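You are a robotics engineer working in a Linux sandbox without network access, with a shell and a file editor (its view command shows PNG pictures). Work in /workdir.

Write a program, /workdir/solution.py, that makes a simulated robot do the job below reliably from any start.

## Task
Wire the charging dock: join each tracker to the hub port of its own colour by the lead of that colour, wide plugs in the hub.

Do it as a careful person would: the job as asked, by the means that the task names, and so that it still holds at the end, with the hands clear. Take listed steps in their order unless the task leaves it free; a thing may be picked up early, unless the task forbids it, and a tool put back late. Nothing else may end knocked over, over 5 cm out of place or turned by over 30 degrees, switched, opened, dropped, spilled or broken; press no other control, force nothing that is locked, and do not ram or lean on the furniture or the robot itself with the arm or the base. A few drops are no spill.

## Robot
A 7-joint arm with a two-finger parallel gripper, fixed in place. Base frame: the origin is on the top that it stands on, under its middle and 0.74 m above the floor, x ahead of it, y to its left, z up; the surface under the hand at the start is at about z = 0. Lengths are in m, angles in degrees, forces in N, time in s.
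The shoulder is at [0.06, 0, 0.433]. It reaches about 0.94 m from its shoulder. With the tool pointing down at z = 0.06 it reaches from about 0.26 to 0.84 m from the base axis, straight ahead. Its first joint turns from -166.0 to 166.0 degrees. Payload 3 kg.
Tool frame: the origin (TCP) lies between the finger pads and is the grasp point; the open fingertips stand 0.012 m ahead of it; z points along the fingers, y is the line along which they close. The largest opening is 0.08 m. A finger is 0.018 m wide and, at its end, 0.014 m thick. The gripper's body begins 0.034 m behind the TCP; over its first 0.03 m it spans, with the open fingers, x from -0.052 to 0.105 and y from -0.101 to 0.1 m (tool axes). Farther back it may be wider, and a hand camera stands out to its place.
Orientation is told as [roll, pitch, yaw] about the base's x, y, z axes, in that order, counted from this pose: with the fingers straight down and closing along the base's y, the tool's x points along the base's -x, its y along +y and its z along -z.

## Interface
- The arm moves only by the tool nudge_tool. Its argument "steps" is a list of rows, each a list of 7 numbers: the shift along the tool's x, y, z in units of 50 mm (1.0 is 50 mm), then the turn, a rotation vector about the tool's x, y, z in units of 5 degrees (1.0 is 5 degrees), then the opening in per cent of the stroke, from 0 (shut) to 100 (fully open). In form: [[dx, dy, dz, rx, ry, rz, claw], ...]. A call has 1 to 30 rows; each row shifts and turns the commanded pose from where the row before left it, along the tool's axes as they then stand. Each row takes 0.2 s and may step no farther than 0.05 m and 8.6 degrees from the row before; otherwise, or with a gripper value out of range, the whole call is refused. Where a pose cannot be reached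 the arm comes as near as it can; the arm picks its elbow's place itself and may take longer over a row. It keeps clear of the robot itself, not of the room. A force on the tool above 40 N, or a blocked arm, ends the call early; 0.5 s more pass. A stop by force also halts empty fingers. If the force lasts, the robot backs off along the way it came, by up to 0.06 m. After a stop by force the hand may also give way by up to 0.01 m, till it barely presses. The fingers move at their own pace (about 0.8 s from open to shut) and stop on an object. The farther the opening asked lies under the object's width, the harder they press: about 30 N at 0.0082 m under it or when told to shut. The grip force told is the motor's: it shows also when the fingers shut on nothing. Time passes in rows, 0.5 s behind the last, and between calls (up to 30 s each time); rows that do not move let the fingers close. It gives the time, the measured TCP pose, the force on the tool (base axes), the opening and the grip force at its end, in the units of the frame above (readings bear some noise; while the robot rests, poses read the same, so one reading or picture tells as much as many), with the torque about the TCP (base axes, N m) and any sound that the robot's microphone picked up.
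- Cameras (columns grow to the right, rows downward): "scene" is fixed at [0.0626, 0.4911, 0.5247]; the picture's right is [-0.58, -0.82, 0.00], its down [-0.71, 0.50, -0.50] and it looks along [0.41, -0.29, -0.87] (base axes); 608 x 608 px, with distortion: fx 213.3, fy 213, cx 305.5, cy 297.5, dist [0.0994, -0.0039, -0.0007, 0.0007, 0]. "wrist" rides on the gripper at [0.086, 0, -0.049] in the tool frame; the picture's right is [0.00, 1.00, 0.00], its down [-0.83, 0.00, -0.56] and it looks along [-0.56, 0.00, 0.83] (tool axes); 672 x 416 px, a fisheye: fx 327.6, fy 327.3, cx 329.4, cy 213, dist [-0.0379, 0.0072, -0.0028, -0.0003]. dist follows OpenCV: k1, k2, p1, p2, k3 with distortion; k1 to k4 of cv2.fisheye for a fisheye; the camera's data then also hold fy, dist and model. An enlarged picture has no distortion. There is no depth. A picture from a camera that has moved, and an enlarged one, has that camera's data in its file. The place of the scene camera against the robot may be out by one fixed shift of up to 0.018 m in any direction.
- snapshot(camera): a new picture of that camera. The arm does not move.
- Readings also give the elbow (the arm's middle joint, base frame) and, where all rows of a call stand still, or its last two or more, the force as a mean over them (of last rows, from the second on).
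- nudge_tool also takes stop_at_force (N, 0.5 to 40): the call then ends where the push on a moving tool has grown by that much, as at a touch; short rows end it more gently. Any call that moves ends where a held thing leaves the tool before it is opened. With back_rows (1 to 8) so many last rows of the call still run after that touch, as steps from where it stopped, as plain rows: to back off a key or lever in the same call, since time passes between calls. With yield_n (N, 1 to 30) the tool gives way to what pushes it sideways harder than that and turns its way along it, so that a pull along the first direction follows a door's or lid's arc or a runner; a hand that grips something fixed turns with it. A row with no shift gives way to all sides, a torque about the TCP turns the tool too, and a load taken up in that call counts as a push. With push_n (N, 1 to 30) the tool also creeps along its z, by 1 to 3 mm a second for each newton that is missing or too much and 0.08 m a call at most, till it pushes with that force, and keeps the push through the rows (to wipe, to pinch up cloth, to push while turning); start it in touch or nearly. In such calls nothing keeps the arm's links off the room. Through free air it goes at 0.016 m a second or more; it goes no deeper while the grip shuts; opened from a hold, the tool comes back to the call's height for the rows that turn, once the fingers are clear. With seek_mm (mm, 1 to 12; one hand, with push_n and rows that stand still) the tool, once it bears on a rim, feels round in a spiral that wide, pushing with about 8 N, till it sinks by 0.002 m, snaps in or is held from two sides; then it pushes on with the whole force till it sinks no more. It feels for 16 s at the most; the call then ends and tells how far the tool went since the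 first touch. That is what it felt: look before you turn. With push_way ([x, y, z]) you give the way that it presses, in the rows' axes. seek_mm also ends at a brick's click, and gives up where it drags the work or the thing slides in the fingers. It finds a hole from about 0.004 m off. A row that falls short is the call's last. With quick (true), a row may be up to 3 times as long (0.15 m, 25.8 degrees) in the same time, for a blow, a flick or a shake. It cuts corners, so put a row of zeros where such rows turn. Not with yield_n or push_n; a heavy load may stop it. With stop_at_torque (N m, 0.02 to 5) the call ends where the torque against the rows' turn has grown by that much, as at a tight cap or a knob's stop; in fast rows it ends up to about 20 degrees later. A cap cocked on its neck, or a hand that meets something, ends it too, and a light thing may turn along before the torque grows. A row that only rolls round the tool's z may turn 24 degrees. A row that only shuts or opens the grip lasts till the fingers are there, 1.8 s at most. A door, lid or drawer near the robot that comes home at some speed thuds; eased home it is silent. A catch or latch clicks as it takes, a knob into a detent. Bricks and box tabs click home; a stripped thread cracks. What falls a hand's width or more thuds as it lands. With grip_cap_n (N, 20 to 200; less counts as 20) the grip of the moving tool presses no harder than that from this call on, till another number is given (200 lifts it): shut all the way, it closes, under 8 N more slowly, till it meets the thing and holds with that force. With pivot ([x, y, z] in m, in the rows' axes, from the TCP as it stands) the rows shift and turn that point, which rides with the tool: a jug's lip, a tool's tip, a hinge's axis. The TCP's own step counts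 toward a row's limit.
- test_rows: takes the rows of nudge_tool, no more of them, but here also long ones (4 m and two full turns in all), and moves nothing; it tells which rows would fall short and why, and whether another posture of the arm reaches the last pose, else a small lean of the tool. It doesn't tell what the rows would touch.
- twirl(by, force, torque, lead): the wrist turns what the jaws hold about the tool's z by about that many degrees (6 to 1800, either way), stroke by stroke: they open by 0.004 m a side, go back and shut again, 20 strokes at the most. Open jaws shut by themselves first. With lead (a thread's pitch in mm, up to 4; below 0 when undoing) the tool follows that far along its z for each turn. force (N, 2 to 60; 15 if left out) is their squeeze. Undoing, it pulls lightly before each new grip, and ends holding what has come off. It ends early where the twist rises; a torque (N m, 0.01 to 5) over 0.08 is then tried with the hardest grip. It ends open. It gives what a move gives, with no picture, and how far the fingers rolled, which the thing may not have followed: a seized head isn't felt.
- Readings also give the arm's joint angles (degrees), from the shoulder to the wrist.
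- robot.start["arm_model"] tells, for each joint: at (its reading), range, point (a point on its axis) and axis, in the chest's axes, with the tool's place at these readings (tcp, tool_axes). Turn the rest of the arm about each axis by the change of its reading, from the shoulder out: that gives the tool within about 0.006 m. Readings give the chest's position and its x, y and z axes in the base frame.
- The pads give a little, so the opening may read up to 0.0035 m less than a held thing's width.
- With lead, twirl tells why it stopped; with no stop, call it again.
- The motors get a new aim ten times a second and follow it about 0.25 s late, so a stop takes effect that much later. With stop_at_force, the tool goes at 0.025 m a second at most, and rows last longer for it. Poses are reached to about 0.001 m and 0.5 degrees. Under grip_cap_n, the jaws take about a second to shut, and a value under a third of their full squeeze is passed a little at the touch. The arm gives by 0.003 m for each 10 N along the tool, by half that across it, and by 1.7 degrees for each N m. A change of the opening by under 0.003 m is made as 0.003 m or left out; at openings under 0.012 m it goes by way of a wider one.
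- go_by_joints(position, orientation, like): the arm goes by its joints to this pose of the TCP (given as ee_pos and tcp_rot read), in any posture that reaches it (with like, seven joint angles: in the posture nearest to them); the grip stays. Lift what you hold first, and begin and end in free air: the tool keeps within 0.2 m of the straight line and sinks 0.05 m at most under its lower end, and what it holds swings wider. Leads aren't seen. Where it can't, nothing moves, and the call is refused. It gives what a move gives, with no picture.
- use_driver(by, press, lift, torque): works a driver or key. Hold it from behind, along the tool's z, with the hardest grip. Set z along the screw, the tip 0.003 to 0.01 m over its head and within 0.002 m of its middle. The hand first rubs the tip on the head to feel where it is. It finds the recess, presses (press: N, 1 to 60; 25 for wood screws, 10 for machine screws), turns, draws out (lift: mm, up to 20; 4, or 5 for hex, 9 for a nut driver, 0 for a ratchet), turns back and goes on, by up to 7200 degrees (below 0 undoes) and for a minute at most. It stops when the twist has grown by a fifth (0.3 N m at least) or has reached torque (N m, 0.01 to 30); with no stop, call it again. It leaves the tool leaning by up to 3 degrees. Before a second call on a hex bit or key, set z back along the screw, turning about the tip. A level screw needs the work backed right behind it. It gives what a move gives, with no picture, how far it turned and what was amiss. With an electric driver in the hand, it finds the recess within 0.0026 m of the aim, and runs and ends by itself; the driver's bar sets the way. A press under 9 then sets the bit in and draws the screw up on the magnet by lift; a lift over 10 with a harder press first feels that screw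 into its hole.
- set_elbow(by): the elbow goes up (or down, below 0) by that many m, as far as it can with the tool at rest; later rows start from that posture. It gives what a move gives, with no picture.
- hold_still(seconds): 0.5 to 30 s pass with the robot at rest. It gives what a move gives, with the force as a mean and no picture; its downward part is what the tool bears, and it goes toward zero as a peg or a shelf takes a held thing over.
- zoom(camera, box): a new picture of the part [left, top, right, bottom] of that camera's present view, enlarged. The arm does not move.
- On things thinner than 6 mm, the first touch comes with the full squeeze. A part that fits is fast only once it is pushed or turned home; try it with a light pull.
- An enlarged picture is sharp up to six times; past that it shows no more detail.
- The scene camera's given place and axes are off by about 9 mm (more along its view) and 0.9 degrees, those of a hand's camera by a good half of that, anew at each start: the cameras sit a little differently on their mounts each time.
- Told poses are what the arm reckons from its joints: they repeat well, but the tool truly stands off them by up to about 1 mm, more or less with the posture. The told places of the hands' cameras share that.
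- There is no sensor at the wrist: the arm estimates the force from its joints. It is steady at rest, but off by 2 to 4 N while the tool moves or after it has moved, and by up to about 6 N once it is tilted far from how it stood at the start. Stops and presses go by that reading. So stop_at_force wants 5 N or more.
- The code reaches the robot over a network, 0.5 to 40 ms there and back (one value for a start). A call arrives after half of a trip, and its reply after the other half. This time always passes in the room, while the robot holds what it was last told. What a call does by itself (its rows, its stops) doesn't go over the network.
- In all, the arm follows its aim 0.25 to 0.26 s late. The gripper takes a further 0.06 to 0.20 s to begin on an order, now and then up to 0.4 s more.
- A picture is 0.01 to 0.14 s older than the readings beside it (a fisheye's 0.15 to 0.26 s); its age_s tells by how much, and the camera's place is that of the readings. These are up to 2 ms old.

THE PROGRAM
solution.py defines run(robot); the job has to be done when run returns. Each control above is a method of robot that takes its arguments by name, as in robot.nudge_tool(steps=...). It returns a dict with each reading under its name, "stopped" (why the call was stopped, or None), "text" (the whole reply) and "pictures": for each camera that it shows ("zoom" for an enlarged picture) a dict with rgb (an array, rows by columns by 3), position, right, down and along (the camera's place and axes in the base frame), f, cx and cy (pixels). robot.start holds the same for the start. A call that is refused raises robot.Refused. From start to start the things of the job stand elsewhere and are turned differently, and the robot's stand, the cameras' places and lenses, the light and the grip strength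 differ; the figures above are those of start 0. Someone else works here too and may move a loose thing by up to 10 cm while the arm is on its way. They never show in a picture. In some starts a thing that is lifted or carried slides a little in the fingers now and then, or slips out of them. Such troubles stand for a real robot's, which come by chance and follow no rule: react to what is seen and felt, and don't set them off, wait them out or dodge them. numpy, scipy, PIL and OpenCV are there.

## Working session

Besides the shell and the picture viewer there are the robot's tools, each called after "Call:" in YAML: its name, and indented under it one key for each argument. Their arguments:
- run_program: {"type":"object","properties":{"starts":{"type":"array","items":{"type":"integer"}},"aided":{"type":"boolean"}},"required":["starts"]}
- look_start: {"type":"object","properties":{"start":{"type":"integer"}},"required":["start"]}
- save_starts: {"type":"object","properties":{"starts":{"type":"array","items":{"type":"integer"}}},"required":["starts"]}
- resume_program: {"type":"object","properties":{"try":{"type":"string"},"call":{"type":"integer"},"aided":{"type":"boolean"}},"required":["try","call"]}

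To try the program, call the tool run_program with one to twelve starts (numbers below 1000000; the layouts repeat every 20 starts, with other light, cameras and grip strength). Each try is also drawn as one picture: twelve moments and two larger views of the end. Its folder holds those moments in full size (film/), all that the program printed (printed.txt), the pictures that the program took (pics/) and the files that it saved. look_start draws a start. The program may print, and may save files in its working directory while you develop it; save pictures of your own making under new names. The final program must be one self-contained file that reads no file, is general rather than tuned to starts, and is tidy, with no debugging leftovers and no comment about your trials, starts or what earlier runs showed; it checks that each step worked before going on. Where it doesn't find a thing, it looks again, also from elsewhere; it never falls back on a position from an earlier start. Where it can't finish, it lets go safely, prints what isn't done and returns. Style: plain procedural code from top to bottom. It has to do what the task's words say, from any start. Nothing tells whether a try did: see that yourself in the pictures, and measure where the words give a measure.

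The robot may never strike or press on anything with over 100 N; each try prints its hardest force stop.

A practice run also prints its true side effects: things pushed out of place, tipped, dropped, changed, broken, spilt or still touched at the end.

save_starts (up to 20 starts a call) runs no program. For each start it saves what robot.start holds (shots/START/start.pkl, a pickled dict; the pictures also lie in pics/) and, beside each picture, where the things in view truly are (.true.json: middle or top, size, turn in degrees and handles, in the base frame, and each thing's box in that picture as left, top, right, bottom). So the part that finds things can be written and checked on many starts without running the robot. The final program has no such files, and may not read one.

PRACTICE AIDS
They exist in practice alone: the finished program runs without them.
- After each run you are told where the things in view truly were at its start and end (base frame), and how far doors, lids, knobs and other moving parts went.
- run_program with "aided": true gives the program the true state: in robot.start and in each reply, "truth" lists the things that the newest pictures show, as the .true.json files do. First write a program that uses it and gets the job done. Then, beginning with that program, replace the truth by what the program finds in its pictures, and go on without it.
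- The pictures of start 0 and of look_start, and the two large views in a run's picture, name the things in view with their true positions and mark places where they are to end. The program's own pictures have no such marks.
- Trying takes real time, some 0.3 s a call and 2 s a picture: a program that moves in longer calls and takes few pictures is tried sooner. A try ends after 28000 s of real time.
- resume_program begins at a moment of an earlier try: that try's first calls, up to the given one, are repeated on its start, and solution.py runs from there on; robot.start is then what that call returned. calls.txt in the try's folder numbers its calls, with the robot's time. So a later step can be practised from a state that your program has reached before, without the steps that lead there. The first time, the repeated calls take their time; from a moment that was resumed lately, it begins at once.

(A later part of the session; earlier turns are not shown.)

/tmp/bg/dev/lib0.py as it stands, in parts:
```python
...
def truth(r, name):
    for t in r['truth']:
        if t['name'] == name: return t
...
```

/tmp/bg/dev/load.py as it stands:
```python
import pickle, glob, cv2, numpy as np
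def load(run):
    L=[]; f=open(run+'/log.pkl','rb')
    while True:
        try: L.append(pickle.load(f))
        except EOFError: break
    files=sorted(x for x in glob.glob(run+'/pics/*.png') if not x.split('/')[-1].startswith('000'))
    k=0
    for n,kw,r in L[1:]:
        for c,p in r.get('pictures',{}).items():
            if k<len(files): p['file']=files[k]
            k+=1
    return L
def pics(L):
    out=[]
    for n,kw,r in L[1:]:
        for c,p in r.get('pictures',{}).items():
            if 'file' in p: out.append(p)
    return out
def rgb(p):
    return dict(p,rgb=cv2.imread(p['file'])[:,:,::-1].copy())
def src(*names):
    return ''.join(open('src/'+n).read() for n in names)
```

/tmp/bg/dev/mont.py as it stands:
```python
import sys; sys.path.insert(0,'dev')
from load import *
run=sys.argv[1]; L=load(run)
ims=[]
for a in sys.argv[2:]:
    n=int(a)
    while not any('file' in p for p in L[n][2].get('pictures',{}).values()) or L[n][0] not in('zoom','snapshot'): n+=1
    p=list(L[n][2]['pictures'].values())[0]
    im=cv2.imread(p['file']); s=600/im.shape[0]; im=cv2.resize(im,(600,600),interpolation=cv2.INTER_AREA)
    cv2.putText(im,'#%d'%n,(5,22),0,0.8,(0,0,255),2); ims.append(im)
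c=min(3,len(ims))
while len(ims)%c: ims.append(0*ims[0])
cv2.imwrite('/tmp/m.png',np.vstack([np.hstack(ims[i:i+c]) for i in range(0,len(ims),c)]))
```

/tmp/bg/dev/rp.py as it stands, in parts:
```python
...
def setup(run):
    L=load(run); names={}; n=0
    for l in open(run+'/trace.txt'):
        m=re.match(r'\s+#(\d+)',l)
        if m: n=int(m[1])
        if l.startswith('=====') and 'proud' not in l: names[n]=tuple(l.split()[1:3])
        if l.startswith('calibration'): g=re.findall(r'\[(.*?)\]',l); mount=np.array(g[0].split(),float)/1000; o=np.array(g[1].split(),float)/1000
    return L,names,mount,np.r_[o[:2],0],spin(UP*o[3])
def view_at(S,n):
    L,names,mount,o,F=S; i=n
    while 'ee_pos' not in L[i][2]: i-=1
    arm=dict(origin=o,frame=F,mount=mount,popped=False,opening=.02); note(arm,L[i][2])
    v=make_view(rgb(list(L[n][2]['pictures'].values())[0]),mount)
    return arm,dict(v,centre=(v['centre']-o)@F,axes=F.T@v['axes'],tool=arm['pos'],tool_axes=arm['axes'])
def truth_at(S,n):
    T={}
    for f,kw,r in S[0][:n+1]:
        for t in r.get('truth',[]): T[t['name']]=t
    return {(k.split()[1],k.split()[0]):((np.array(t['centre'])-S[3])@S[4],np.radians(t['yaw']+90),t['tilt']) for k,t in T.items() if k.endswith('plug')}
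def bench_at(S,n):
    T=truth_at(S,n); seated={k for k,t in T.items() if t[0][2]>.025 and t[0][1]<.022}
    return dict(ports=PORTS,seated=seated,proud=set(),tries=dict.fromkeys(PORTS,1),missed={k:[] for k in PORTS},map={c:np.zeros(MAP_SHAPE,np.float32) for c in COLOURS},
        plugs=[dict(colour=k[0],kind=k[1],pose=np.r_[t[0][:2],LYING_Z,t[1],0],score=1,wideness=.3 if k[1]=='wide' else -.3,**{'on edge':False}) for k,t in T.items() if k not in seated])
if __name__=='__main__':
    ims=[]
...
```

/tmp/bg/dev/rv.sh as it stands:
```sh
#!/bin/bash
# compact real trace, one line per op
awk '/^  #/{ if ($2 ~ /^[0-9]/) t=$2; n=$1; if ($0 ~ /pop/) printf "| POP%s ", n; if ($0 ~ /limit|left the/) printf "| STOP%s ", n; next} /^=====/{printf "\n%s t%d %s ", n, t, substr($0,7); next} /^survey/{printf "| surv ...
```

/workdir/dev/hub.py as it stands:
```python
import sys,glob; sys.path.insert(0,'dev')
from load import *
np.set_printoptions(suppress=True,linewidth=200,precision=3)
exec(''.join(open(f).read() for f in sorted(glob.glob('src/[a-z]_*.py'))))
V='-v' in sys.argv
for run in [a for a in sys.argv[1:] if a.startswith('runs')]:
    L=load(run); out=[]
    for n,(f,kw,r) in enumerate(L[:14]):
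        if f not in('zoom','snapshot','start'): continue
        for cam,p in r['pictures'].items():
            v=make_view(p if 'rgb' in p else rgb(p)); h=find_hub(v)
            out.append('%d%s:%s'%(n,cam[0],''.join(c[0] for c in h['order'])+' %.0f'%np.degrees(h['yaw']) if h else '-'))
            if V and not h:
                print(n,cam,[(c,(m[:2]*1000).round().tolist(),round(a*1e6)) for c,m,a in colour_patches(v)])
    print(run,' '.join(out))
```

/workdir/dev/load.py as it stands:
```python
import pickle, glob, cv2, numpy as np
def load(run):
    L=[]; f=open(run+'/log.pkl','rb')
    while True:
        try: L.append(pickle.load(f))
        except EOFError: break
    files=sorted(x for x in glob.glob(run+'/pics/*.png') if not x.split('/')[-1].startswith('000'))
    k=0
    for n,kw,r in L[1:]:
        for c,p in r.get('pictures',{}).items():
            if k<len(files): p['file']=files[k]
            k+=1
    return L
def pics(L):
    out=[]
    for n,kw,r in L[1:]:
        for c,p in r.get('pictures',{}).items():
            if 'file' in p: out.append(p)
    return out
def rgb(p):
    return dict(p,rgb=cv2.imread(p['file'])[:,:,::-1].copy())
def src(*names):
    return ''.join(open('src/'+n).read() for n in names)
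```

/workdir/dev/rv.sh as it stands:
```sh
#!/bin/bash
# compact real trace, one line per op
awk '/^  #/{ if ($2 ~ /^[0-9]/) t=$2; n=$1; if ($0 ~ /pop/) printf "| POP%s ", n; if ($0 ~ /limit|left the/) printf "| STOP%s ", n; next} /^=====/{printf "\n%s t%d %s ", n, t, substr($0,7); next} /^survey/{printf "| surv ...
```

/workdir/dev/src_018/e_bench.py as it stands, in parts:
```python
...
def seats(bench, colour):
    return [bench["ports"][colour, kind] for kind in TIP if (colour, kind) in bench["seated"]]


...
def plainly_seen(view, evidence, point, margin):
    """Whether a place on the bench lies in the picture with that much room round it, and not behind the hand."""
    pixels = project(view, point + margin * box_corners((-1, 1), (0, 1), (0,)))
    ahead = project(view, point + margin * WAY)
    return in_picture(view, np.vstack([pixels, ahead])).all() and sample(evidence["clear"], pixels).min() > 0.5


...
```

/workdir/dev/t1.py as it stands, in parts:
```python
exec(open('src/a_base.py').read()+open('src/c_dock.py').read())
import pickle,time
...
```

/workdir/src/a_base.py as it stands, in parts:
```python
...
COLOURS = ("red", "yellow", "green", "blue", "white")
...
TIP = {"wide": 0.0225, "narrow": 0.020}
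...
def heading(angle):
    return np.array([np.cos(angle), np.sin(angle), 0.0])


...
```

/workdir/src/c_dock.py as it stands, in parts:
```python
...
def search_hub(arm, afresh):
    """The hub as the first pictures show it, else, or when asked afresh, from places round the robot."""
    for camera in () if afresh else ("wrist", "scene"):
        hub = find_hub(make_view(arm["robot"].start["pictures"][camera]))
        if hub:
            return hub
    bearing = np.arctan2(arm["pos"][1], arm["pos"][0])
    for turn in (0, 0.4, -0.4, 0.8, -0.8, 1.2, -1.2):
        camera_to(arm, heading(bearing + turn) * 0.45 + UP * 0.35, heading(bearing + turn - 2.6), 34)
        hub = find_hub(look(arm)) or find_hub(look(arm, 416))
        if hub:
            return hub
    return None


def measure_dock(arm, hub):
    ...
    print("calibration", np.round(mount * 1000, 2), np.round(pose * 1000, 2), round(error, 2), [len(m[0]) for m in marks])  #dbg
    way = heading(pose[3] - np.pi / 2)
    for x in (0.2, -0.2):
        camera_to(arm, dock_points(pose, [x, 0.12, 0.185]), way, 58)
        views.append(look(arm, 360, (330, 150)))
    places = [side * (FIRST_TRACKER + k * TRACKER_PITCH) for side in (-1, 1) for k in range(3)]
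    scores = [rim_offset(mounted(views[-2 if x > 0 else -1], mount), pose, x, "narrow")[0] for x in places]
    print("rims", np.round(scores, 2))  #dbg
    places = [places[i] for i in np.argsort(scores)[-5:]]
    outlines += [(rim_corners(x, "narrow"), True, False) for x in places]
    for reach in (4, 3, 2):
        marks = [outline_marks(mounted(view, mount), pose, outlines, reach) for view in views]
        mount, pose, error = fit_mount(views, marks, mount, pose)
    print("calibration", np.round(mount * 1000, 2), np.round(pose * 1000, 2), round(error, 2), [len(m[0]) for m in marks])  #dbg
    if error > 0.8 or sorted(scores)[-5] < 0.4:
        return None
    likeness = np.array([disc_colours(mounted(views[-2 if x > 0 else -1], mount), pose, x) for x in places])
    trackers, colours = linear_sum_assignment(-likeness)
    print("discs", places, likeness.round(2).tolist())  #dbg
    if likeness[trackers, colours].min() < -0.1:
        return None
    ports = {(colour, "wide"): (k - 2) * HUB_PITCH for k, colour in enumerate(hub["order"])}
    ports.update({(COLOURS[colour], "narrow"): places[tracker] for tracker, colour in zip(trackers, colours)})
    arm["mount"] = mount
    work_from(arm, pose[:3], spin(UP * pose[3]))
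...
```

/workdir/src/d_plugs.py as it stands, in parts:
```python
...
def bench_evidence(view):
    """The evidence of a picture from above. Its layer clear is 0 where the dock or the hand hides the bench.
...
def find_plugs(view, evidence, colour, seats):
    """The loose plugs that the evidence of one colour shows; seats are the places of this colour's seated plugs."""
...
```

```bash
cd /workdir; python3 - <<'E'
def sub(f,a,b):
    s=open(f).read(); assert s.count(a)==1,(f,a,s.count(a)); open(f,'w').write(s.replace(a,b))
sub('src/c_dock.py','''    places = [places[i] for i in np.argsort(scores)[-5:]]
''','''    if error > 0.7 or sorted(scores)[-5] < 0.4:
        return None
    places = [places[i] for i in np.argsort(scores)[-5:]]
''')
sub('src/c_dock.py','''    if error > 0.8 or sorted(scores)[-5] < 0.4:
        return None
''','')
E
python3 dev/hub.py runs/018_start* runs/015* runs/014* runs/013* runs/01[012]*; python3 dev/hub.py -v runs/013_start28 | cut -c1-400;  python3 dev/mont.py runs/013_start28 2 3 5 6 8 9
```

```text
runs/018_start62 0s:grywb 0 0w:- 2z:grywb 0 4z:grywb -0 6z:grywb -0 8z:grywb 0 10z:grywb -0 12z:-
runs/018_start63 0s:- 0w:- 2w:grywb 1 4z:grywb 0 6z:grywb 0 8z:grywb 0 10z:grywb 0 12z:grywb -0
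runs/018_start65 0s:- 0w:- 2w:grywb 2 4z:grywb 0 6z:grywb 0 8z:grywb 0 10z:grywb 0 12z:grywb 0
runs/018_start68 0s:grywb 0 0w:- 2z:- 4z:grywb -0 6z:grywb 0 8z:grywb -0 10z:grywb 0 12w:grywb -0
runs/018_start73 0s:- 0w:grywb 0 2z:grywb -0 4z:grywb -0 6z:grywb 0 8z:grywb -0 10z:grywb -0 12z:-
runs/018_start79 0s:- 0w:- 2z:grywb -0 4z:grywb -1 6z:grywb -1 8z:grywb -1 10z:grywb -1 12z:-
runs/015_start44 0s:grywb -1 0w:grywb 2 2z:grywb 0 4z:grywb 0 6z:grywb 1 8z:grywb 1 10z:grywb 0 12z:-
runs/015_start47 0s:- 0w:grywb 1 2z:grywb 0 4z:grywb -0 6z:grywb 0 8z:grywb 0 10z:grywb 0 12z:-
runs/015_start50 0s:grywb 1 0w:grywb -0 2z:grywb -0 4z:grywb -0 6z:grywb -0 8z:grywb -0 10z:grywb -0 12z:-
runs/014_start41 0s:- 0w:grywb -0 2z:grywb -0 4z:grywb -0 6z:grywb -0 8z:grywb -0 10z:grywb -1 12z:-
runs/014_start43 0s:- 0w:- 2w:grywb -0 4z:grywb -0 6z:grywb -0 8z:grywb -0 10z:grywb -1 12z:grywb -1
runs/014_start46 0s:- 0w:- 2w:grywb 0 4z:grywb 0 6z:grywb 0 8z:grywb 0 10z:grywb 0 12z:grywb 0
runs/013_start21 0s:- 0w:- 2w:grywb 0 4z:grywb 0 6z:grywb 1 8z:grywb 0 10z:grywb 1 12z:grywb 1
runs/013_start28 0s:- 0w:- 2w:- 3z:- 5w:- 6z:- 8w:- 9z:grywb -0 11z:grywb -0 13z:grywb -1
runs/013_start32 0s:grywb -0 0w:- 2z:grywb -1 4z:grywb -1 6z:grywb -1 8z:grywb -1 10z:grywb -1 12z:-
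runs/010_start0 0s:grywb -0 0w:grywb 1 2z:grywb -0 4z:grywb -0 6z:grywb -0 8z:grywb -0 10z:- 12z:-
runs/010_start13 0s:grywb -0 0w:grywb 1 2z:grywb 1 4z:grywb 0 6z:grywb 0 8z:grywb 1 10z:- 12z:-
runs/010_start18 0s:grywb 1 0w:grywb -0 2z:grywb 0 4z:grywb 0 6z:grywb 0 8z:grywb 0 10z:- 12z:-
runs/010_start5 0s:- 0w:- 2w:grywb -0 4z:grywb 0 6z:grywb -0 8z:grywb -0 10z:grywb 0 12z:-
runs/010_start8 0s:grywb -0 0w:- 2z:grywb -1 4z:grywb -1 6z:grywb -1 8z:grywb -1 10z:- 12z:-
runs/010_start9 0s:- 0w:- 2w:grywb -1 4z:grywb -0 6z:grywb -1 8z:grywb -0 10z:grywb -0 12z:-
runs/011_start0 0s:grywb -0 0w:grywb 1 2z:grywb -0 4z:grywb -0 6z:grywb -0 8z:grywb -0 10z:grywb -0 12z:-
runs/011_start4 0s:- 0w:- 2w:grywb -0 4z:grywb -0 6z:grywb -0 8z:grywb 0 10z:grywb -0 12z:grywb -0
runs/011_start5 0s:- 0w:- 2w:grywb -0 4z:grywb 0 6z:grywb -0 8z:grywb -0 10z:grywb 0 12z:grywb -0
runs/012_start0 0s:grywb -0 0w:grywb 1 2w:grywb -0 4z:- 9z:- 11z:-
runs/012_start4 0s:- 0w:- 2w:grywb -0 4z:- 9z:- 11z:-
runs/012_start5 0s:- 0w:- 2w:grywb 0 4z:- 9z:- 11z:-
0 scene [('red', [412.0, 190.0], 1665), ('red', [269.0, 214.0], 810), ('yellow', [484.0, 188.0], 1763), ('yellow', [296.0, 214.0], 849), ('yellow', [-121.0, 231.0], 821), ('green', [241.0, 215.0], 602), ('blue', [354.0, 212.0], 737), ('blue', [186.0, 193.0], 1528)]
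0 wrist [('yellow', [227.0, 360.0], 504), ('green', [212.0, 213.0], 657), ('green', [-143.0, 318.0], 836), ('blue', [157.0, 202.0], 512)]
2 wrist [('red', [-609.0, 410.0], 539), ('red', [-559.0, 410.0], 478), ('red', [-514.0, 409.0], 463), ('yellow', [-196.0, 219.0], 925), ('yellow', [249.0, 352.0], 345)]
3 zoom [('yellow', [-196.0, 219.0], 746), ('yellow', [248.0, 352.0], 373)]
5 wrist [('yellow', [-219.0, 209.0], 1024), ('blue', [-306.0, 399.0], 2279)]
6 zoom [('yellow', [-218.0, 209.0], 1025), ('blue', [-306.0, 399.0], 2324)]
8 wrist [('red', [-259.0, 385.0], 459), ('red', [245.0, 217.0], 374), ('yellow', [-171.0, 218.0], 681), ('yellow', [274.0, 219.0], 327), ('blue', [158.0, 201.0], 499), ('blue', [331.0, 219.0], 306)]
runs/013_start28 0s:- 0w:- 2w:- 3z:- 5w:- 6z:- 8w:- 9z:grywb -0 11z:grywb -0 13z:grywb -1
```

View /tmp/m.png

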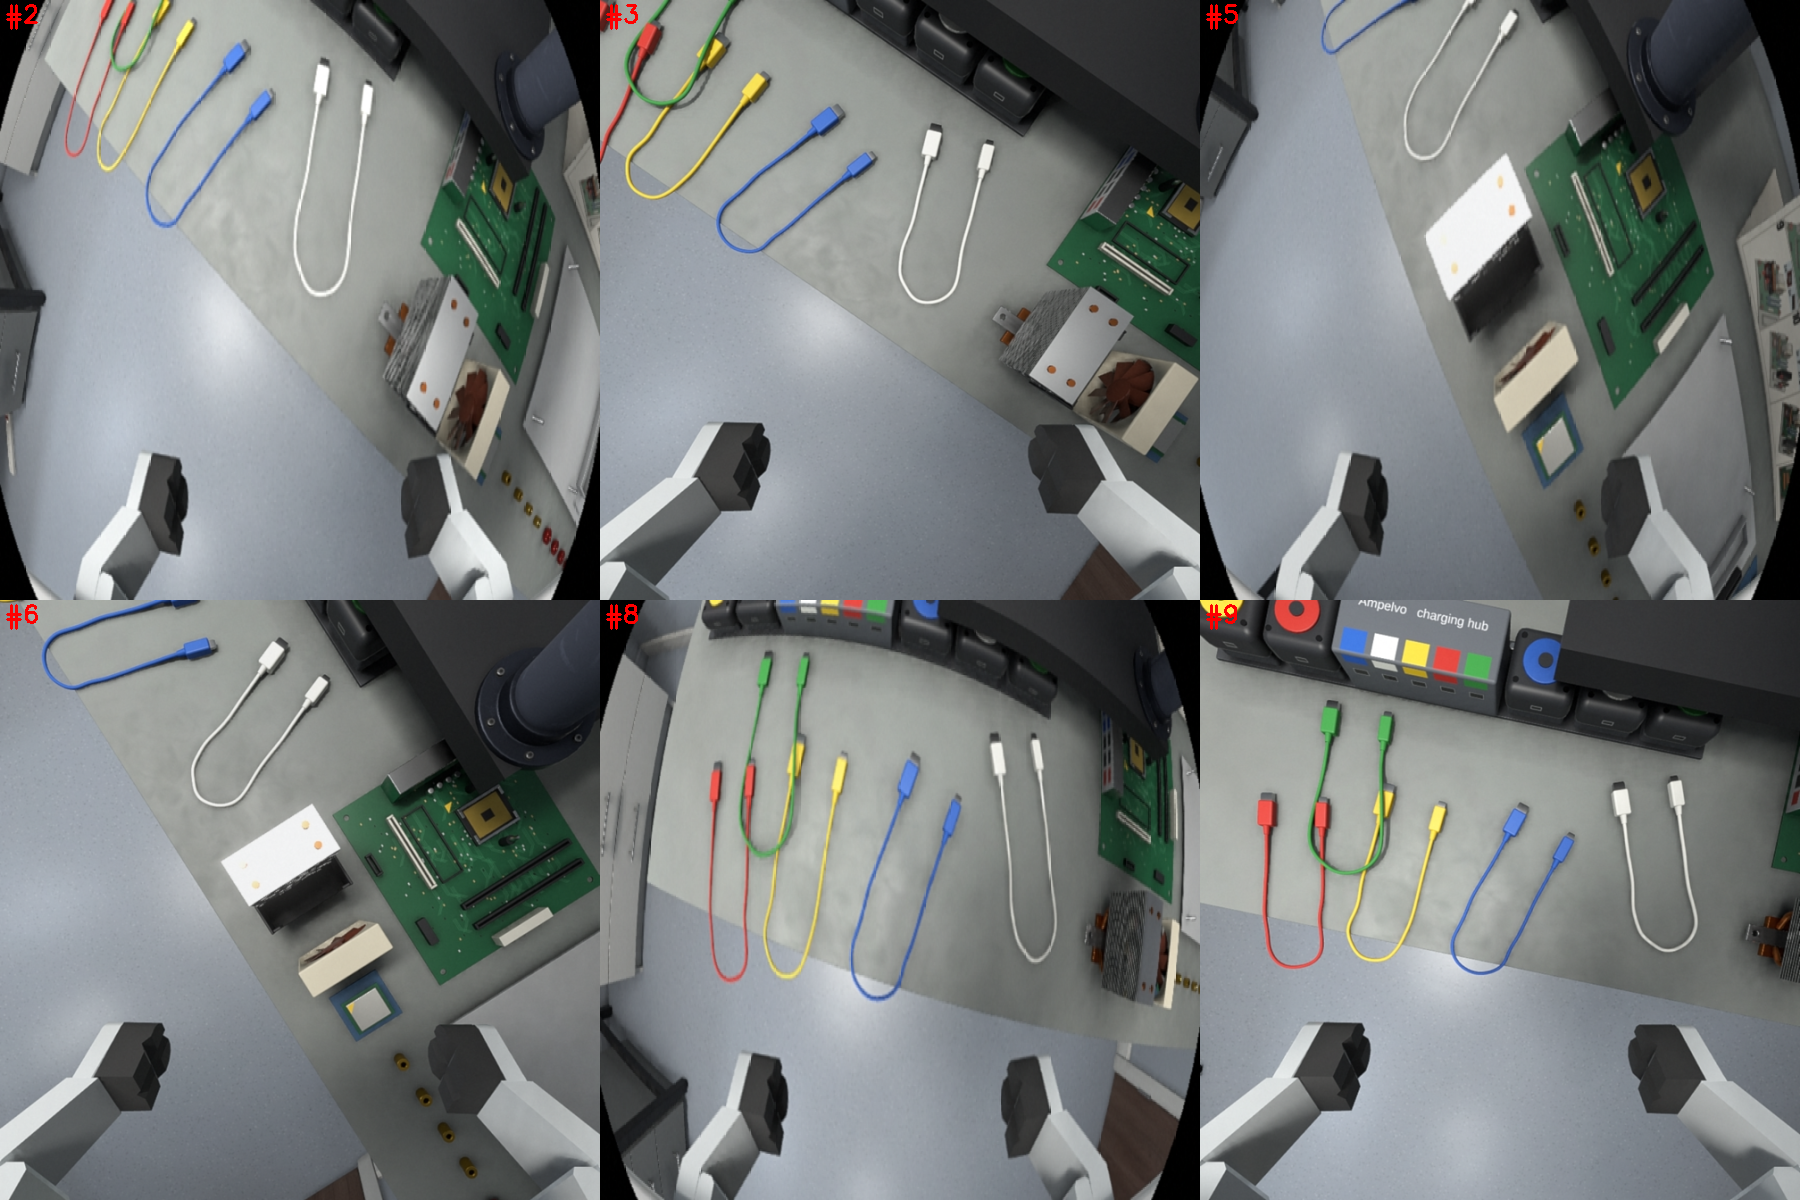

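```bash
cd /workdir; sed -i 's/for turn in (0, 0.4, -0.4, 0.8, -0.8, 1.2, -1.2):/for turn in (0, -0.4, 0.4, -0.8, 0.8, -1.2, 1.2):/' src/c_dock.py
cat > dev/det.py <<'E'
"""det.py SRCDIR: plug detection on the real runs' first pictures against the truth."""
import sys; sys.path.insert(0,'dev'); SRC=sys.argv[1]
exec(open('dev/rp.py').read().split("if __name__")[0].replace("'src/","SRC+'/"))
R={c:[] for c in COLOURS}; false={c:0 for c in COLOURS}
for run in sorted(glob.glob('runs/01[458]_start*')):
    try: S=setup(run)
    except Exception as e: continue
    L=S[0]; k=0
    for n in range(16,min(len(L),130)):
        if L[n][0]!='zoom' or 'truth' not in L[n][2] or L[n][1]['box'][2]-L[n][1]['box'][0]!=330: continue
        if 'file' not in list(L[n][2]['pictures'].values())[0]: continue
        k+=1
        if k>8: break
        arm,v=view_at(S,n); ev=bench_evidence(v); b=bench_at(S,n); T=truth_at(S,n)
        for c in ('yellow','white','green'):
            F=[p for p in find_plugs(v,ev,c,seats(b,c)) if plainly_seen(v,ev,p['pose'][:3],0.012) and abs(p['pose'][0])<.4 and p['pose'][1]<.29]
            used=set()
            for kind in TIP:
                t=T.get((c,kind))
                if not t or t[0][2]>.008 or t[2]>10: continue
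                m=t[0]-heading(t[1])*(0.0047 if kind=='wide' else 0.0035)*0
                if not plainly_seen(v,ev,m,0.02): continue
                near=[i for i,p in enumerate(F) if np.linalg.norm(p['pose'][:2]-m[:2])<.008]
                if near: p=F[near[0]]; used.add(near[0]); R[c].append((p['score'],(p['wideness']>0)==(kind=='wide') and not p['on edge']))
                else: R[c].append((0,0)); print('missed',run,n,c,kind,(m*1000).round())
            false[c]+=sum(1 for i,p in enumerate(F) if p['score']>.5 and all(np.linalg.norm(p['pose'][:2]-T[c,kk][0][:2])>.012 for kk in TIP if (c,kk) in T))
for c in ('yellow','white','green'):
    a=np.array(R[c]); print(c,len(a),'found',(a[:,0]>0).sum(),'kind',a[:,1].sum(),'scores',np.percentile(a[:,0],[3,10,25,50]).round(2),'false',false[c])
E
(python3 dev/det.py dev/src_018 > /tmp/d0.txt 2>&1 &  python3 dev/det.py src > /tmp/d1.txt 2>&1; wait); cat /tmp/d0.txt; echo; cat /tmp/d1.txt
```

```text
Traceback (most recent call last):
  File "/workdir/dev/det.py", line 28, in <module>
    a=np.array(R[c]); print(c,len(a),'found',(a[:,0]>0).sum(),'kind',a[:,1].sum(),'scores',np.percentile(a[:,0],[3,10,25,50]).round(2),'false',false[c])
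                                              ~^^^^^
IndexError: too many indices for array: array is 1-dimensional, but 2 were indexed

Traceback (most recent call last):
  File "/workdir/dev/det.py", line 28, in <module>
    a=np.array(R[c]); print(c,len(a),'found',(a[:,0]>0).sum(),'kind',a[:,1].sum(),'scores',np.percentile(a[:,0],[3,10,25,50]).round(2),'false',false[c])
                                              ~^^^^^
IndexError: too many indices for array: array is 1-dimensional, but 2 were indexed
```

```bash
cd /workdir; python3 - <<'E'
import sys; sys.path.insert(0,'dev')
from load import *
L=load('runs/018_start65')
for n in range(28,40): print(n,L[n][0],L[n][1] if L[n][0]=='zoom' else '', 'truth' in L[n][2], list(L[n][2].keys())[:30] if n in(34,35) else '')
print(L[35][2]['truth'][:3])
E
```

```text
28 zoom {'camera': 'wrist', 'box': [150, 0, 510, 360]} True 
29 nudge_tool  True 
30 zoom {'camera': 'wrist', 'box': [165, 5, 495, 335]} True 
31 nudge_tool  True 
32 zoom {'camera': 'wrist', 'box': [165, 5, 495, 335]} True 
33 nudge_tool  True 
34 zoom {'camera': 'wrist', 'box': [165, 5, 495, 335]} True ['stopped', 'text', '1.51 times; it has an f, cx and cy of its own', 'truth', 'pictures']
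35 nudge_tool  True ['stopped', 'text', 't', 'ee_pos', 'tcp_rot', 'force', 'wrist_torque', 'gripper_width', 'grasp_force', 'joint angles', 'elbow', "joints allow a turn about the tool's z of", 'chest position', 'chest axes', 'truth', 'pictures']
36 zoom {'camera': 'wrist', 'box': [165, 5, 495, 335]} True 
37 test_rows  True 
38 nudge_tool  True 
39 nudge_tool  True 
[{'name': 'red lead', 'centre': [0.553, 0.426, 0.003], 'corners': [[0.586, 0.349, 0.005], [0.57, 0.487, 0.004], [0.526, 0.483, 0.006], [0.527, 0.345, 0.005]], 'top_z': 0.006}, {'name': 'wide red plug', 'centre': [0.588, 0.329, 0.005], 'size': [0.016, 0.009, 0.045], 'yaw': -176.0, 'tilt': 90, 'foot_top_z': [0.0, 0.009]}, {'name': 'narrow red plug', 'centre': [0.528, 0.326, 0.005], 'size': [0.012, 0.009, 0.042], 'yaw': -179.0, 'tilt': 90, 'foot_top_z': [0.0, 0.009]}]
```

```bash
cd /workdir; sed -i 's/t\[2\]>10/abs(t[2]-90)>10/' dev/det.py; (python3 dev/det.py dev/src_018 > /tmp/d0.txt 2>&1 &  python3 dev/det.py src > /tmp/d1.txt 2>&1; wait); cat /tmp/d0.txt; echo; cat /tmp/d1.txt
```

```text
missed runs/018_start62 18 yellow narrow [107.  47.   5.]
missed runs/018_start65 32 yellow wide [ 82. 104.   5.]
missed runs/018_start65 36 yellow narrow [ 36. 141.   5.]
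missed runs/018_start65 52 yellow wide [ 82. 104.   5.]
missed runs/018_start65 52 yellow narrow [ 36. 141.   5.]
missed runs/018_start65 56 yellow narrow [ 36. 141.   5.]
yellow 77 found 71 kind 69.0 scores [0.   0.59 0.72 0.78] false 0
white 38 found 38 kind 38.0 scores [0.77 0.79 0.82 0.88] false 0
green 77 found 77 kind 72.0 scores [0.68 0.8  0.85 0.9 ] false 0

missed runs/018_start62 18 yellow narrow [107.  47.   5.]
missed runs/018_start65 32 yellow wide [ 82. 104.   5.]
missed runs/018_start65 52 yellow wide [ 82. 104.   5.]
yellow 77 found 74 kind 72.0 scores [0.15 0.61 0.72 0.78] false 0
white 38 found 38 kind 38.0 scores [0.77 0.79 0.82 0.88] false 0
green 77 found 77 kind 72.0 scores [0.67 0.8  0.85 0.9 ] false 0
```

```bash
cd /workdir; for s in 62 68; do echo "== $s"; dev/rv.sh runs/018_start$s 520 | tail -n +2; done
```

```text
== 62
#22 t28 green narrow 0.98 [-74.3 92.6] -35 -0.54 | grip body at 0 tilt 25 open 18 price 0.05 | in hand narrow 0.88 [0.5 0.5 0. -13. 0.] 0.94 [0.5 0.6 -0.3 -13.1 -56.6] | seek snap -1.7 [-0.0002, -0.0058, 0.0008] | seat green narrow 0.77 [-0.5 -2.1 -0. -9.2 0.] 
#36 t55 green wide 0.94 [-42.8 56.2] 52 0.28 | grip body at 0 tilt 14 roll -8 open 22 price 0.24 | in hand wide 0.8 [0.5 0.7 0. 13.5 0.] 0.84 [0.5 2.7 -2.3 9. -82.6] | seek snap -1.1 [0.0008, -0.0077, 0.0008] | seat green wide 0.9 [-0. -1.8 0. -0.7 0.] 
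#50 t82 red wide 0.96 [136.4 167.1] 0 0.35 | grip collar at -23 tilt 7 open 22 run-in 23 out [-0. 53.] price 2.78 | take failed 3.1 0.0019 
#59 t97 red wide 0.97 [136.3 168.1] -1 0.41 | grip collar at -23 tilt 7 open 12 run-in -2 price 3.68 | take failed 3.1 0.0 
#68 t110 red wide 0.97 [132. 163.9] -7 0.44 | grip cord at -44 tilt 7 open 12 out [8. 59.] price 4.27 | put down [220. 170.] 34 
#81 t133 yellow wide 0.93 [165.8 39.1] -5 0.36 | grip body at 0 tilt 14 open 22 price 0.00 | in hand wide 0.85 [0.6 0.9 0. -10.4 0.] 0.85 [0.5 0.8 0. -14.6 8.2] | seek snap -1.0 [0.0004, -0.006, 0.0012] | seat yellow wide 0.65 [-0.3 -1.2 0. 3.8 0.] 
#96 t159 red wide 0.94 [220.8 175.2] 23 0.32 | grip collar at -23 tilt 7 open 12 run-in -1 price 0.73 | in hand wide 0.76 [0.3 3. -0. 4.8 0.] 0.9 [0.4 1.7 -0. 4.7 -116.4] | in hand narrow 0.12 [0.7 1.9 -0. -8.9 0.] 0.62 [-0.1 -3.9 6.7 -10.7 47.2] | seek snap 0.0 [0.0, -0.007, 0.002] | seat red wide 0.68 [-0. -1.2 0. 8.2 0.] | survey 
#118 t198 red narrow 0.93 [11.7 201.] -137 -0.4 | grip body at 0 tilt 14 open 18 price 0.00 | in hand narrow 0.81 [0.4 2.7 0. -18.1 0.] 0.83 [0.5 -0.1 2.5 -12.9 -11.8] | seek snap -0.6 [0.0006, -0.0059, 0.0007] | seat red narrow 0.62 [-0. 0.5 0. 24.9 0.] 
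#133 t227 yellow narrow 0.77 [84.7 57.4] 61 -0.26 | grip body at -5 tilt 14 roll -11 open 18 run-in 21 out [-31. 17.] price 4.16 | take failed 4.7 
#139 t239 yellow narrow 0.83 [82.4 54.] 64 -0.25 | grip body at 0 tilt 7 roll -11 open 18 run-in 11 price 4.40 | take failed 4.2 0.0 
#148 t255 yellow narrow 0.86 [79.6 49.9] 62 -0.24 | grip cord at -84 tilt 7 turn -4 open 12 out [-54. 27.] price 4.66 | put down [-65. 120.] 0 | survey 
#169 t291 yellow narrow 0.86 [-58.4 126.5] -23 -0.29 | grip body at 0 tilt 14 turn -10 open 22 price 0.17 | in hand narrow 0.85 [0.4 -0.5 0. 2. 0.] 0.78 [0.4 -3.1 2. 1. -64.1] | seek snap -0.4 [0.0, -0.0057, 0.003] | seat yellow narrow 0.54 [-0.1 0.2 -0. 66.5 0.] 
#184 t322 blue wide 0.96 [-132.5 84.8] 1 0.44 | grip body at 0 tilt 14 open 22 price 0.00 | STOP#187 | in hand wide 0.87 [0.5 1.3 -0. -3.5 0.] 0.87 [0.5 1.1 0.2 -3.8 6.3] | seek snap 0.8 [0.0001, -0.0061, -0.0002] | seat blue wide 0.9 [-0.2 -0. 0. 4.7 0.] 
#201 t354 blue narrow 0.95 [-194.8 47.7] -58 -0.35 | grip body at 0 tilt 14 turn -10 roll 11 open 22 price 0.45 | in hand narrow 0.78 [0.3 0.5 -0. -13.1 0.] 0.8 [0.2 -0.3 0.1 -17.6 -103.8] | seek snap -0.5 [-0.0004, -0.0049, 0.0011] | seat blue narrow 0.68 [-0.4 -1. 0. -15. 0.] 
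#215 t380 white wide 0.83 [-228.8 103.9] 1 0.2 | grip collar at -23 tilt 7 open 12 run-in -2 out [-0. 28.] price 0.50 | in hand wide 1.06 [0.2 0.8 0. -1.9 0.] 1.06 [0.2 0.8 0.1 0.5 13.2] | in hand narrow 0.86 [1.8 1. -0. 70.4 0.] 0.86 [1.6 -1.6 3.2 29.2 61.5] | seek 4.3 [-0.001, -0.0026, -0.0011] | press True True 0.004 [0.2, 37.3, -3.6] | seat white wide 0.99 [0.2 -1.3 0. -4.3 0.] | seat green narrow 0.75 [-0.2 -1.3 0. -20.6 0.] | seat blue narrow 0.62 [0.6 -1.2 0. -21.7 0.] | seat blue wide 0.93 [-0.6 -0.5 -0. 35
#244 t440 red narrow proud | take failed 0.4 0.0 | seat red narrow 0.71 [-5.1 4.4 0. 290.1 0.] | seat red narrow 0.65 [-5.1 3.7 -0. 326.5 0.] 
#254 t452 red narrow proud | take failed -0.7 0.0 | seat red narrow 0.75 [-4.9 4.2 0. 300.7 0.] | seat red narrow 0.76 [-5.4 3.7 0. 304. 0.] 
#264 t465 red narrow proud | take failed 0.1 0.0 | seat red narrow 0.67 [-5.8 3.5 -0. 295.7 0.] | seat red narrow 0.74 [-5.4 3.9 0. 299.8 0.] 
#274 t476 red narrow proud | take failed -0.2 0.0 | seat red narrow 0.71 [-4.9 4.3 0. 286.1 0.] | seat red narrow 0.67 [-5.2 3.5 -0. 295.7 0.] 
#284 t488 red narrow proud | take failed -0.3 0.0 | seat red narrow 0.76 [-4.8 4. -0. 293.3 0.] | seat red narrow 0.6 [-5.1 3.5 0. 282.4 0.] 
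#294 t499 red narrow proud | take failed -0.7 0.0 | seat red narrow 0.72 [-5. 3.9 0. 274.3 0.] | seat red narrow 0.52 [-5.5 2.8 -0. 300.7 0.] 
#304 t512 red narrow proud | take failed 0.1 0.0 | seat red narrow 0.69 [-5.2 4.3 0. 278.1 0.] | seat red narrow 0.74 [-5.3 4.2 0. 297.1 0.] 
#314 t523 red narrow proud | take failed -0.3 0.0 | seat red narrow 0.53 [-5. 3.9 0. 288.6 0.] | seat red narrow 0.74 [-5.4 4. 0. 298.8 0.] 
#324 t535 red narrow proud | take failed -0.2 0.0 | seat red narrow 0.74 [-4.8 4.4 0. 275.8 0.] 
#334 t548 white narrow 0.86 [-219.1 114.5] -68 -0.21 | grip body at 0 tilt 25 open 18 run-in 30 price 2.52 | in hand narrow 0.99 [0.2 7.6 0. 10.8 0.] 1.09 [0.2 7. 0.4 -2.7 -125.7] | put down [-170. 80.] -34 
#348 t573 white narrow 0.93 [-166.6 85.4] -42 -0.42 | grip body at 0 tilt 25 open 18 price 0.11 | in hand narrow 0.94 [0.8 1.8 0. 4.6 0.] 0.95 [0.6 -0.4 2.7 -5.2 -78.3] | seek snap -0.6 [0.0003, -0.0059, 0.0009] | seat white narrow 0.97 [0.2 -1.5 0. -10.3 0.] | seat green narrow 0.76 [-0.2 -1.2 0. -25.5 0.] | seat white narrow 0.83 [1.4 -1.4 -0. -14. 0.] | seat blue narrow 0.63 [0.5 -0.5 0. -56.9 0.] | seat blue wide 0.92 [-1. -0.2 0. 38.6 0.] | seat green wide 0.85 [-0.3 -1.3 0. -6.4 0.] | seat red wide 0.69 [-0.1

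== 68
#34 t42 yellow wide 0.85 [21.5 115.3] -4 0.33 | grip collar at -23 tilt 7 open 12 run-in -2 out [3. 52.] price 2.85 | take failed 2.9 0.0015 
#43 t56 yellow wide 0.94 [38.1 107.] 12 0.48 | grip body at -5 tilt 14 open 22 out [-6. 29.] price 2.46 | in hand wide 0.91 [-0.2 0.2 0. 6.3 0.] 0.91 [-0.3 1.1 -1.2 6.5 -6.9] | seek 3.2 [-0.0008, -0.0032, 0.0012] | press True False 0.0044 [0.0, 0.7, -0.6] | seat yellow wide 0.72 [-0. -1.6 0. 20.7 0.] 
#61 t89 yellow narrow 0.88 [-70. 96.2] -34 -0.4 | grip body at 0 tilt 14 open 18 price 0.00 | in hand narrow 0.82 [-0.1 -1.6 0. -3. 0.] 0.81 [-0. -2.1 0.7 -4.5 2.1] | seek snap -2.3 [0.0003, -0.0053, 0.0011] | seat yellow narrow 0.58 [-0.1 -0.9 0. -2.4 0.] 
#75 t117 green wide 0.98 [108.1 45.7] 35 0.28 | grip body at 0 tilt 25 roll -8 open 22 price 0.29 | in hand wide 0.86 [0.2 0.2 -0. 22. 0.] 0.85 [-0.1 2.1 -3.2 4.1 -129.8] | seek snap -3.2 [0.0006, -0.0089, 0.0006] | seat green wide 0.89 [0.2 -1.8 0. 6.1 0.] 
#90 t153 green narrow 0.84 [0.6 41.9] 37 -0.33 | grip any at -24 tilt 30 open 12 out [-24. 32.] price 3.66 | put down [-140. 60.] 0 
#102 t173 green narrow 0.74 [-150.5 48.] -16 -0.14 | grip body at 1 tilt 35 open 18 price 0.30 | take failed -0.1 0.0143 
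#110 t185 green narrow 0.75 [-149.7 47.5] -16 -0.15 | grip body at 1 tilt 35 open 18 price 2.37 | take failed -0.1 0.0139 | survey 
#124 t208 green narrow 0.75 [-149.3 49.4] -16 -0.16 | grip any at 0 tilt 30 turn -14 roll 4 open 24 price 3.85 | taut 21 stopped in row 23: the force on the tool changed by as much as was asked; the commanded pose now lies on the row's line, as far along as the tool got [-1.8, -1.9, -2.0] | put down [214. 185.] 118 
#139 t238 red wide 0.96 [145. 152.3] 10 0.3 | grip collar at -23 tilt 7 open 12 run-in -2 price 0.50 | take failed 16.6 
#145 t248 red wide 0.96 [144.5 152.] 10 0.34 | grip collar at -23 tilt 7 open 12 run-in -2 price 2.50 | take failed 16.0 
#151 t257 red wide 0.96 [144.6 151.7] 10 0.41 | grip any at 0 tilt 7 open 22 price 3.13 | put down [175. 170.] 0 
#162 t272 red narrow 0.8 [87.4 140.9] -3 -0.27 | grip body at -5 tilt 14 open 18 out [1. 24.] price 0.36 | in hand narrow 0.89 [-0.3 -0.6 0. -0.4 0.] 0.9 [-0.2 -1.6 1.3 -1.9 25.] | seek snap -2.0 [-0.0009, -0.0057, 0.002] | seat red narrow 0.66 [-0.2 -1.4 0. 22.6 0.] | survey 
#183 t309 red wide 0.94 [212.1 147.] 41 0.48 | grip collar at -23 tilt 7 open 12 run-in -2 price 0.73 | in hand wide 0.9 [-0.3 -0.3 0. 2.7 0.] 0.9 [-0.4 0.7 -1.2 1.4 -12.2] | seek snap -1.5 [-0.0004, -0.008, 0.0018] | seat red wide 0.79 [0.1 -1.8 0. 4. 0.] 
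#200 t337 blue wide 0.97 [-116.2 107.1] -17 0.33 | grip body at 0 tilt 14 open 22 price 0.00 | in hand wide 0.89 [-0. 1.2 0. 3.7 0.] 0.89 [-0.2 2.6 -1.5 2.2 -11.4] | seek snap -0.5 [0.0002, -0.0071, 0.0] | seat blue wide 0.8 [0.1 -1.3 0. 14.6 0.] | survey 
#221 t378 blue narrow 0.93 [-167. 116.7] -73 -0.47 | grip body at 0 tilt 25 open 18 price 0.05 | in hand narrow 0.94 [-0.4 -0.5 -0. -15.4 0.] 0.94 [-0.4 -0.5 -0.1 -20.6 -48.8] | seek snap -1.9 [0.0001, -0.0055, 0.0011] | seat blue narrow 0.62 [-0.1 -1.2 0. -10.4 0.] | survey 
#241 t414 white wide 0.8 [-228. 63.] 21 0.48 | grip any at 0 tilt 30 roll -4 open 22 price 3.42 | put down [-185. 80.] 17 | STOP#247 
#253 t429 white wide 0.8 [-226.9 58.1] 21 0.44 | grip any at -12 tilt 30 open 22 price 3.48 | put down [-185. 60.] 17 
#264 t445 white wide 0.8 [-184.9 58.6] 16 0.28 | grip any at -24 tilt 30 open 12 price 3.77 | put down [-170. 120.] 17 
#275 t461 white wide 0.78 [-166.6 119.3] 33 0.27 | grip collar at -23 tilt 7 open 12 run-in -1 price 0.73 | in hand wide 0.99 [-0.2 1.4 0. -5.6 0.] 0.98 [-0.2 1.6 -0.5 -6.5 -17.7] | in hand narrow 0.83 [-2.1 1.2 -0. -36.6 0.] 0.83 [-1.8 0. 1.5 -35.1 26.7] | seek 4.4 [-0.0011, -0.0021, 0.0011] | press True True 0.0051 [1.2, 35.6, -4.2] | seat white wide 0.96 [0.2 -1.3 0. 7. 0.] | survey 
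#299 t513 white narrow 0.93 [-192. 62.6] -57 -0.44 | grip body at 1 tilt 35 turn 19 open 27 price 0.79 | in hand narrow 0.86 [-0. -2.4 0. 15.3 0.] 0.9 [-0.1 -2.3 -0.5 11.1 -149.1] | seek snap -1.8 [0.0001, -0.0052, 0.0013] | seat white narrow 0.95 [-0.4 -1.4 -0. -3.2 0.] | seat white narrow 0.88 [0.8 -1. 0. -10.1 0.] | seat blue narrow 0.6 [0.3 -0.7 0. -6.4 0.] | seat blue wide 0.82 [-0.8 -0.7 0. 6.2 0.] | seat green wide 0.92 [0.9 0.2 0. -71.9 0.] | seat red wide 0.75 [-0.1 -0.8 0. -2.2 0.] | seat white wide 0.79 
#319 t545 green narrow 0.48 [-52.2 39.3] -33 True -0.45 | grip any at -24 tilt 7 turn 14 open 21 out [29. 44.] price 32.01 | take failed 4.3 0.0 
#327 t557 green narrow 0.0 [97.4 254.5] 171 0.0 | grip cord at -20 tilt 7 turn -13 open 12 out [-12. -59.] price 3.68 | take failed 2.8 0.0 | seat red narrow 0.64 [-0.7 -0.8 0. 47.1 0.] | seat yellow narrow 0.61 [-0.7 0.3 0. 37.3 0.] | seat blue narrow 0.61 [0.2 -1. 0. -5.2 0.] | seat blue wide 0.82 [-1. -0.8 0. 8.3 0.] | seat green wide 0.92 [0.7 0.2 0. -61.6 0.] | seat red wide 0.76 [-0. -0.6 0. -2.9 0.] | seat white wide 0.73 [-0.3 -1. 0. -10.9 0.] | seat yellow wide 0.64 [-0.5 0.3 0. -29.6 0.] | seat white narr
#341 t584 green narrow 0.47 [-52.5 39.6] -33 True -0.45 | grip any at -24 tilt 30 turn 14 open 21 out [28. 44.] price 33.26 | take failed 0.1 0.0 
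#349 t596 green narrow 0.0 [93.8 253.8] 162 0.0 | grip cord at -20 tilt 20 turn 13 open 18 out [-20. -56.] price 5.34 | take failed 2.2 0.0 | seat red narrow 0.64 [-0.4 -0.7 0. 49.1 0.] | seat yellow narrow 0.62 [-0.3 0.9 0. 36.8 0.] | seat blue narrow 0.6 [0.5 -1. 0. -11.4 0.] | seat blue wide 0.82 [-0.4 -0.9 0. 8.7 0.] | seat green wide 0.92 [1.5 0. 0. -79.7 0.] | seat red wide 0.72 [0.2 -0.8 0. 12.1 0.] | seat white wide 0.74 [0.3 -0.9 0. -8.2 0.] | seat yellow wide 0.64 [-0.1 0.5 0. -30.8 0.] | seat white narro
#363 t624 green narrow 0.48 [-52. 39.4] -33 True -0.45 | grip any at -24 tilt 7 turn -165 roll -3 open 21 out [29. 43.] price 38.23 | take failed 2.8 0.0 
#371 t642 green narrow 0.0 [92.3 251.3] 152 0.0 | grip cord at -16 tilt 20 open 12 out [-27. -53.] price 6.82 | put down [-155. 170.] -17 | POP#381 | seat white narrow 0.85 [0.4 -1.5 0. -19.4 0.] | seat blue narrow 0.63 [0.3 -1.3 -0. -16.2 0.] | seat blue wide 0.8 [-0.6 -0.9 0. 13. 0.] | seat green wide 0.19 [-0. -4.8 0. -12.6 0.] | seat red wide 0.76 [-1.1 -0.6 0. 69. 0.] | seat white wide 0.75 [0.5 -1. 0. 36.7 0.] | seat yellow wide 0.64 [-0.3 0.2 0. -24.5 0.] | seat red narrow 0.67 [-1.2 -0.2 0. 53.6 0.] | seat 
#391 t679 green wide 0.73 [-55.3 79.8] 61 0.18 | grip cord at -40 tilt 7 turn 9 open 12 out [-55. 24.] price 4.03 | take failed 0.4 0.0022 | POP#399 
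#400 t696 green narrow 0.77 [-70. 89.4] 38 True -0.27 | grip cord at -24 tilt 7 turn 13 open 12 out [-40. 44.] price 4.39 | put down [-260. 120.] 0 | Not done: these plugs are not in their ports: wide green, narrow green 
```

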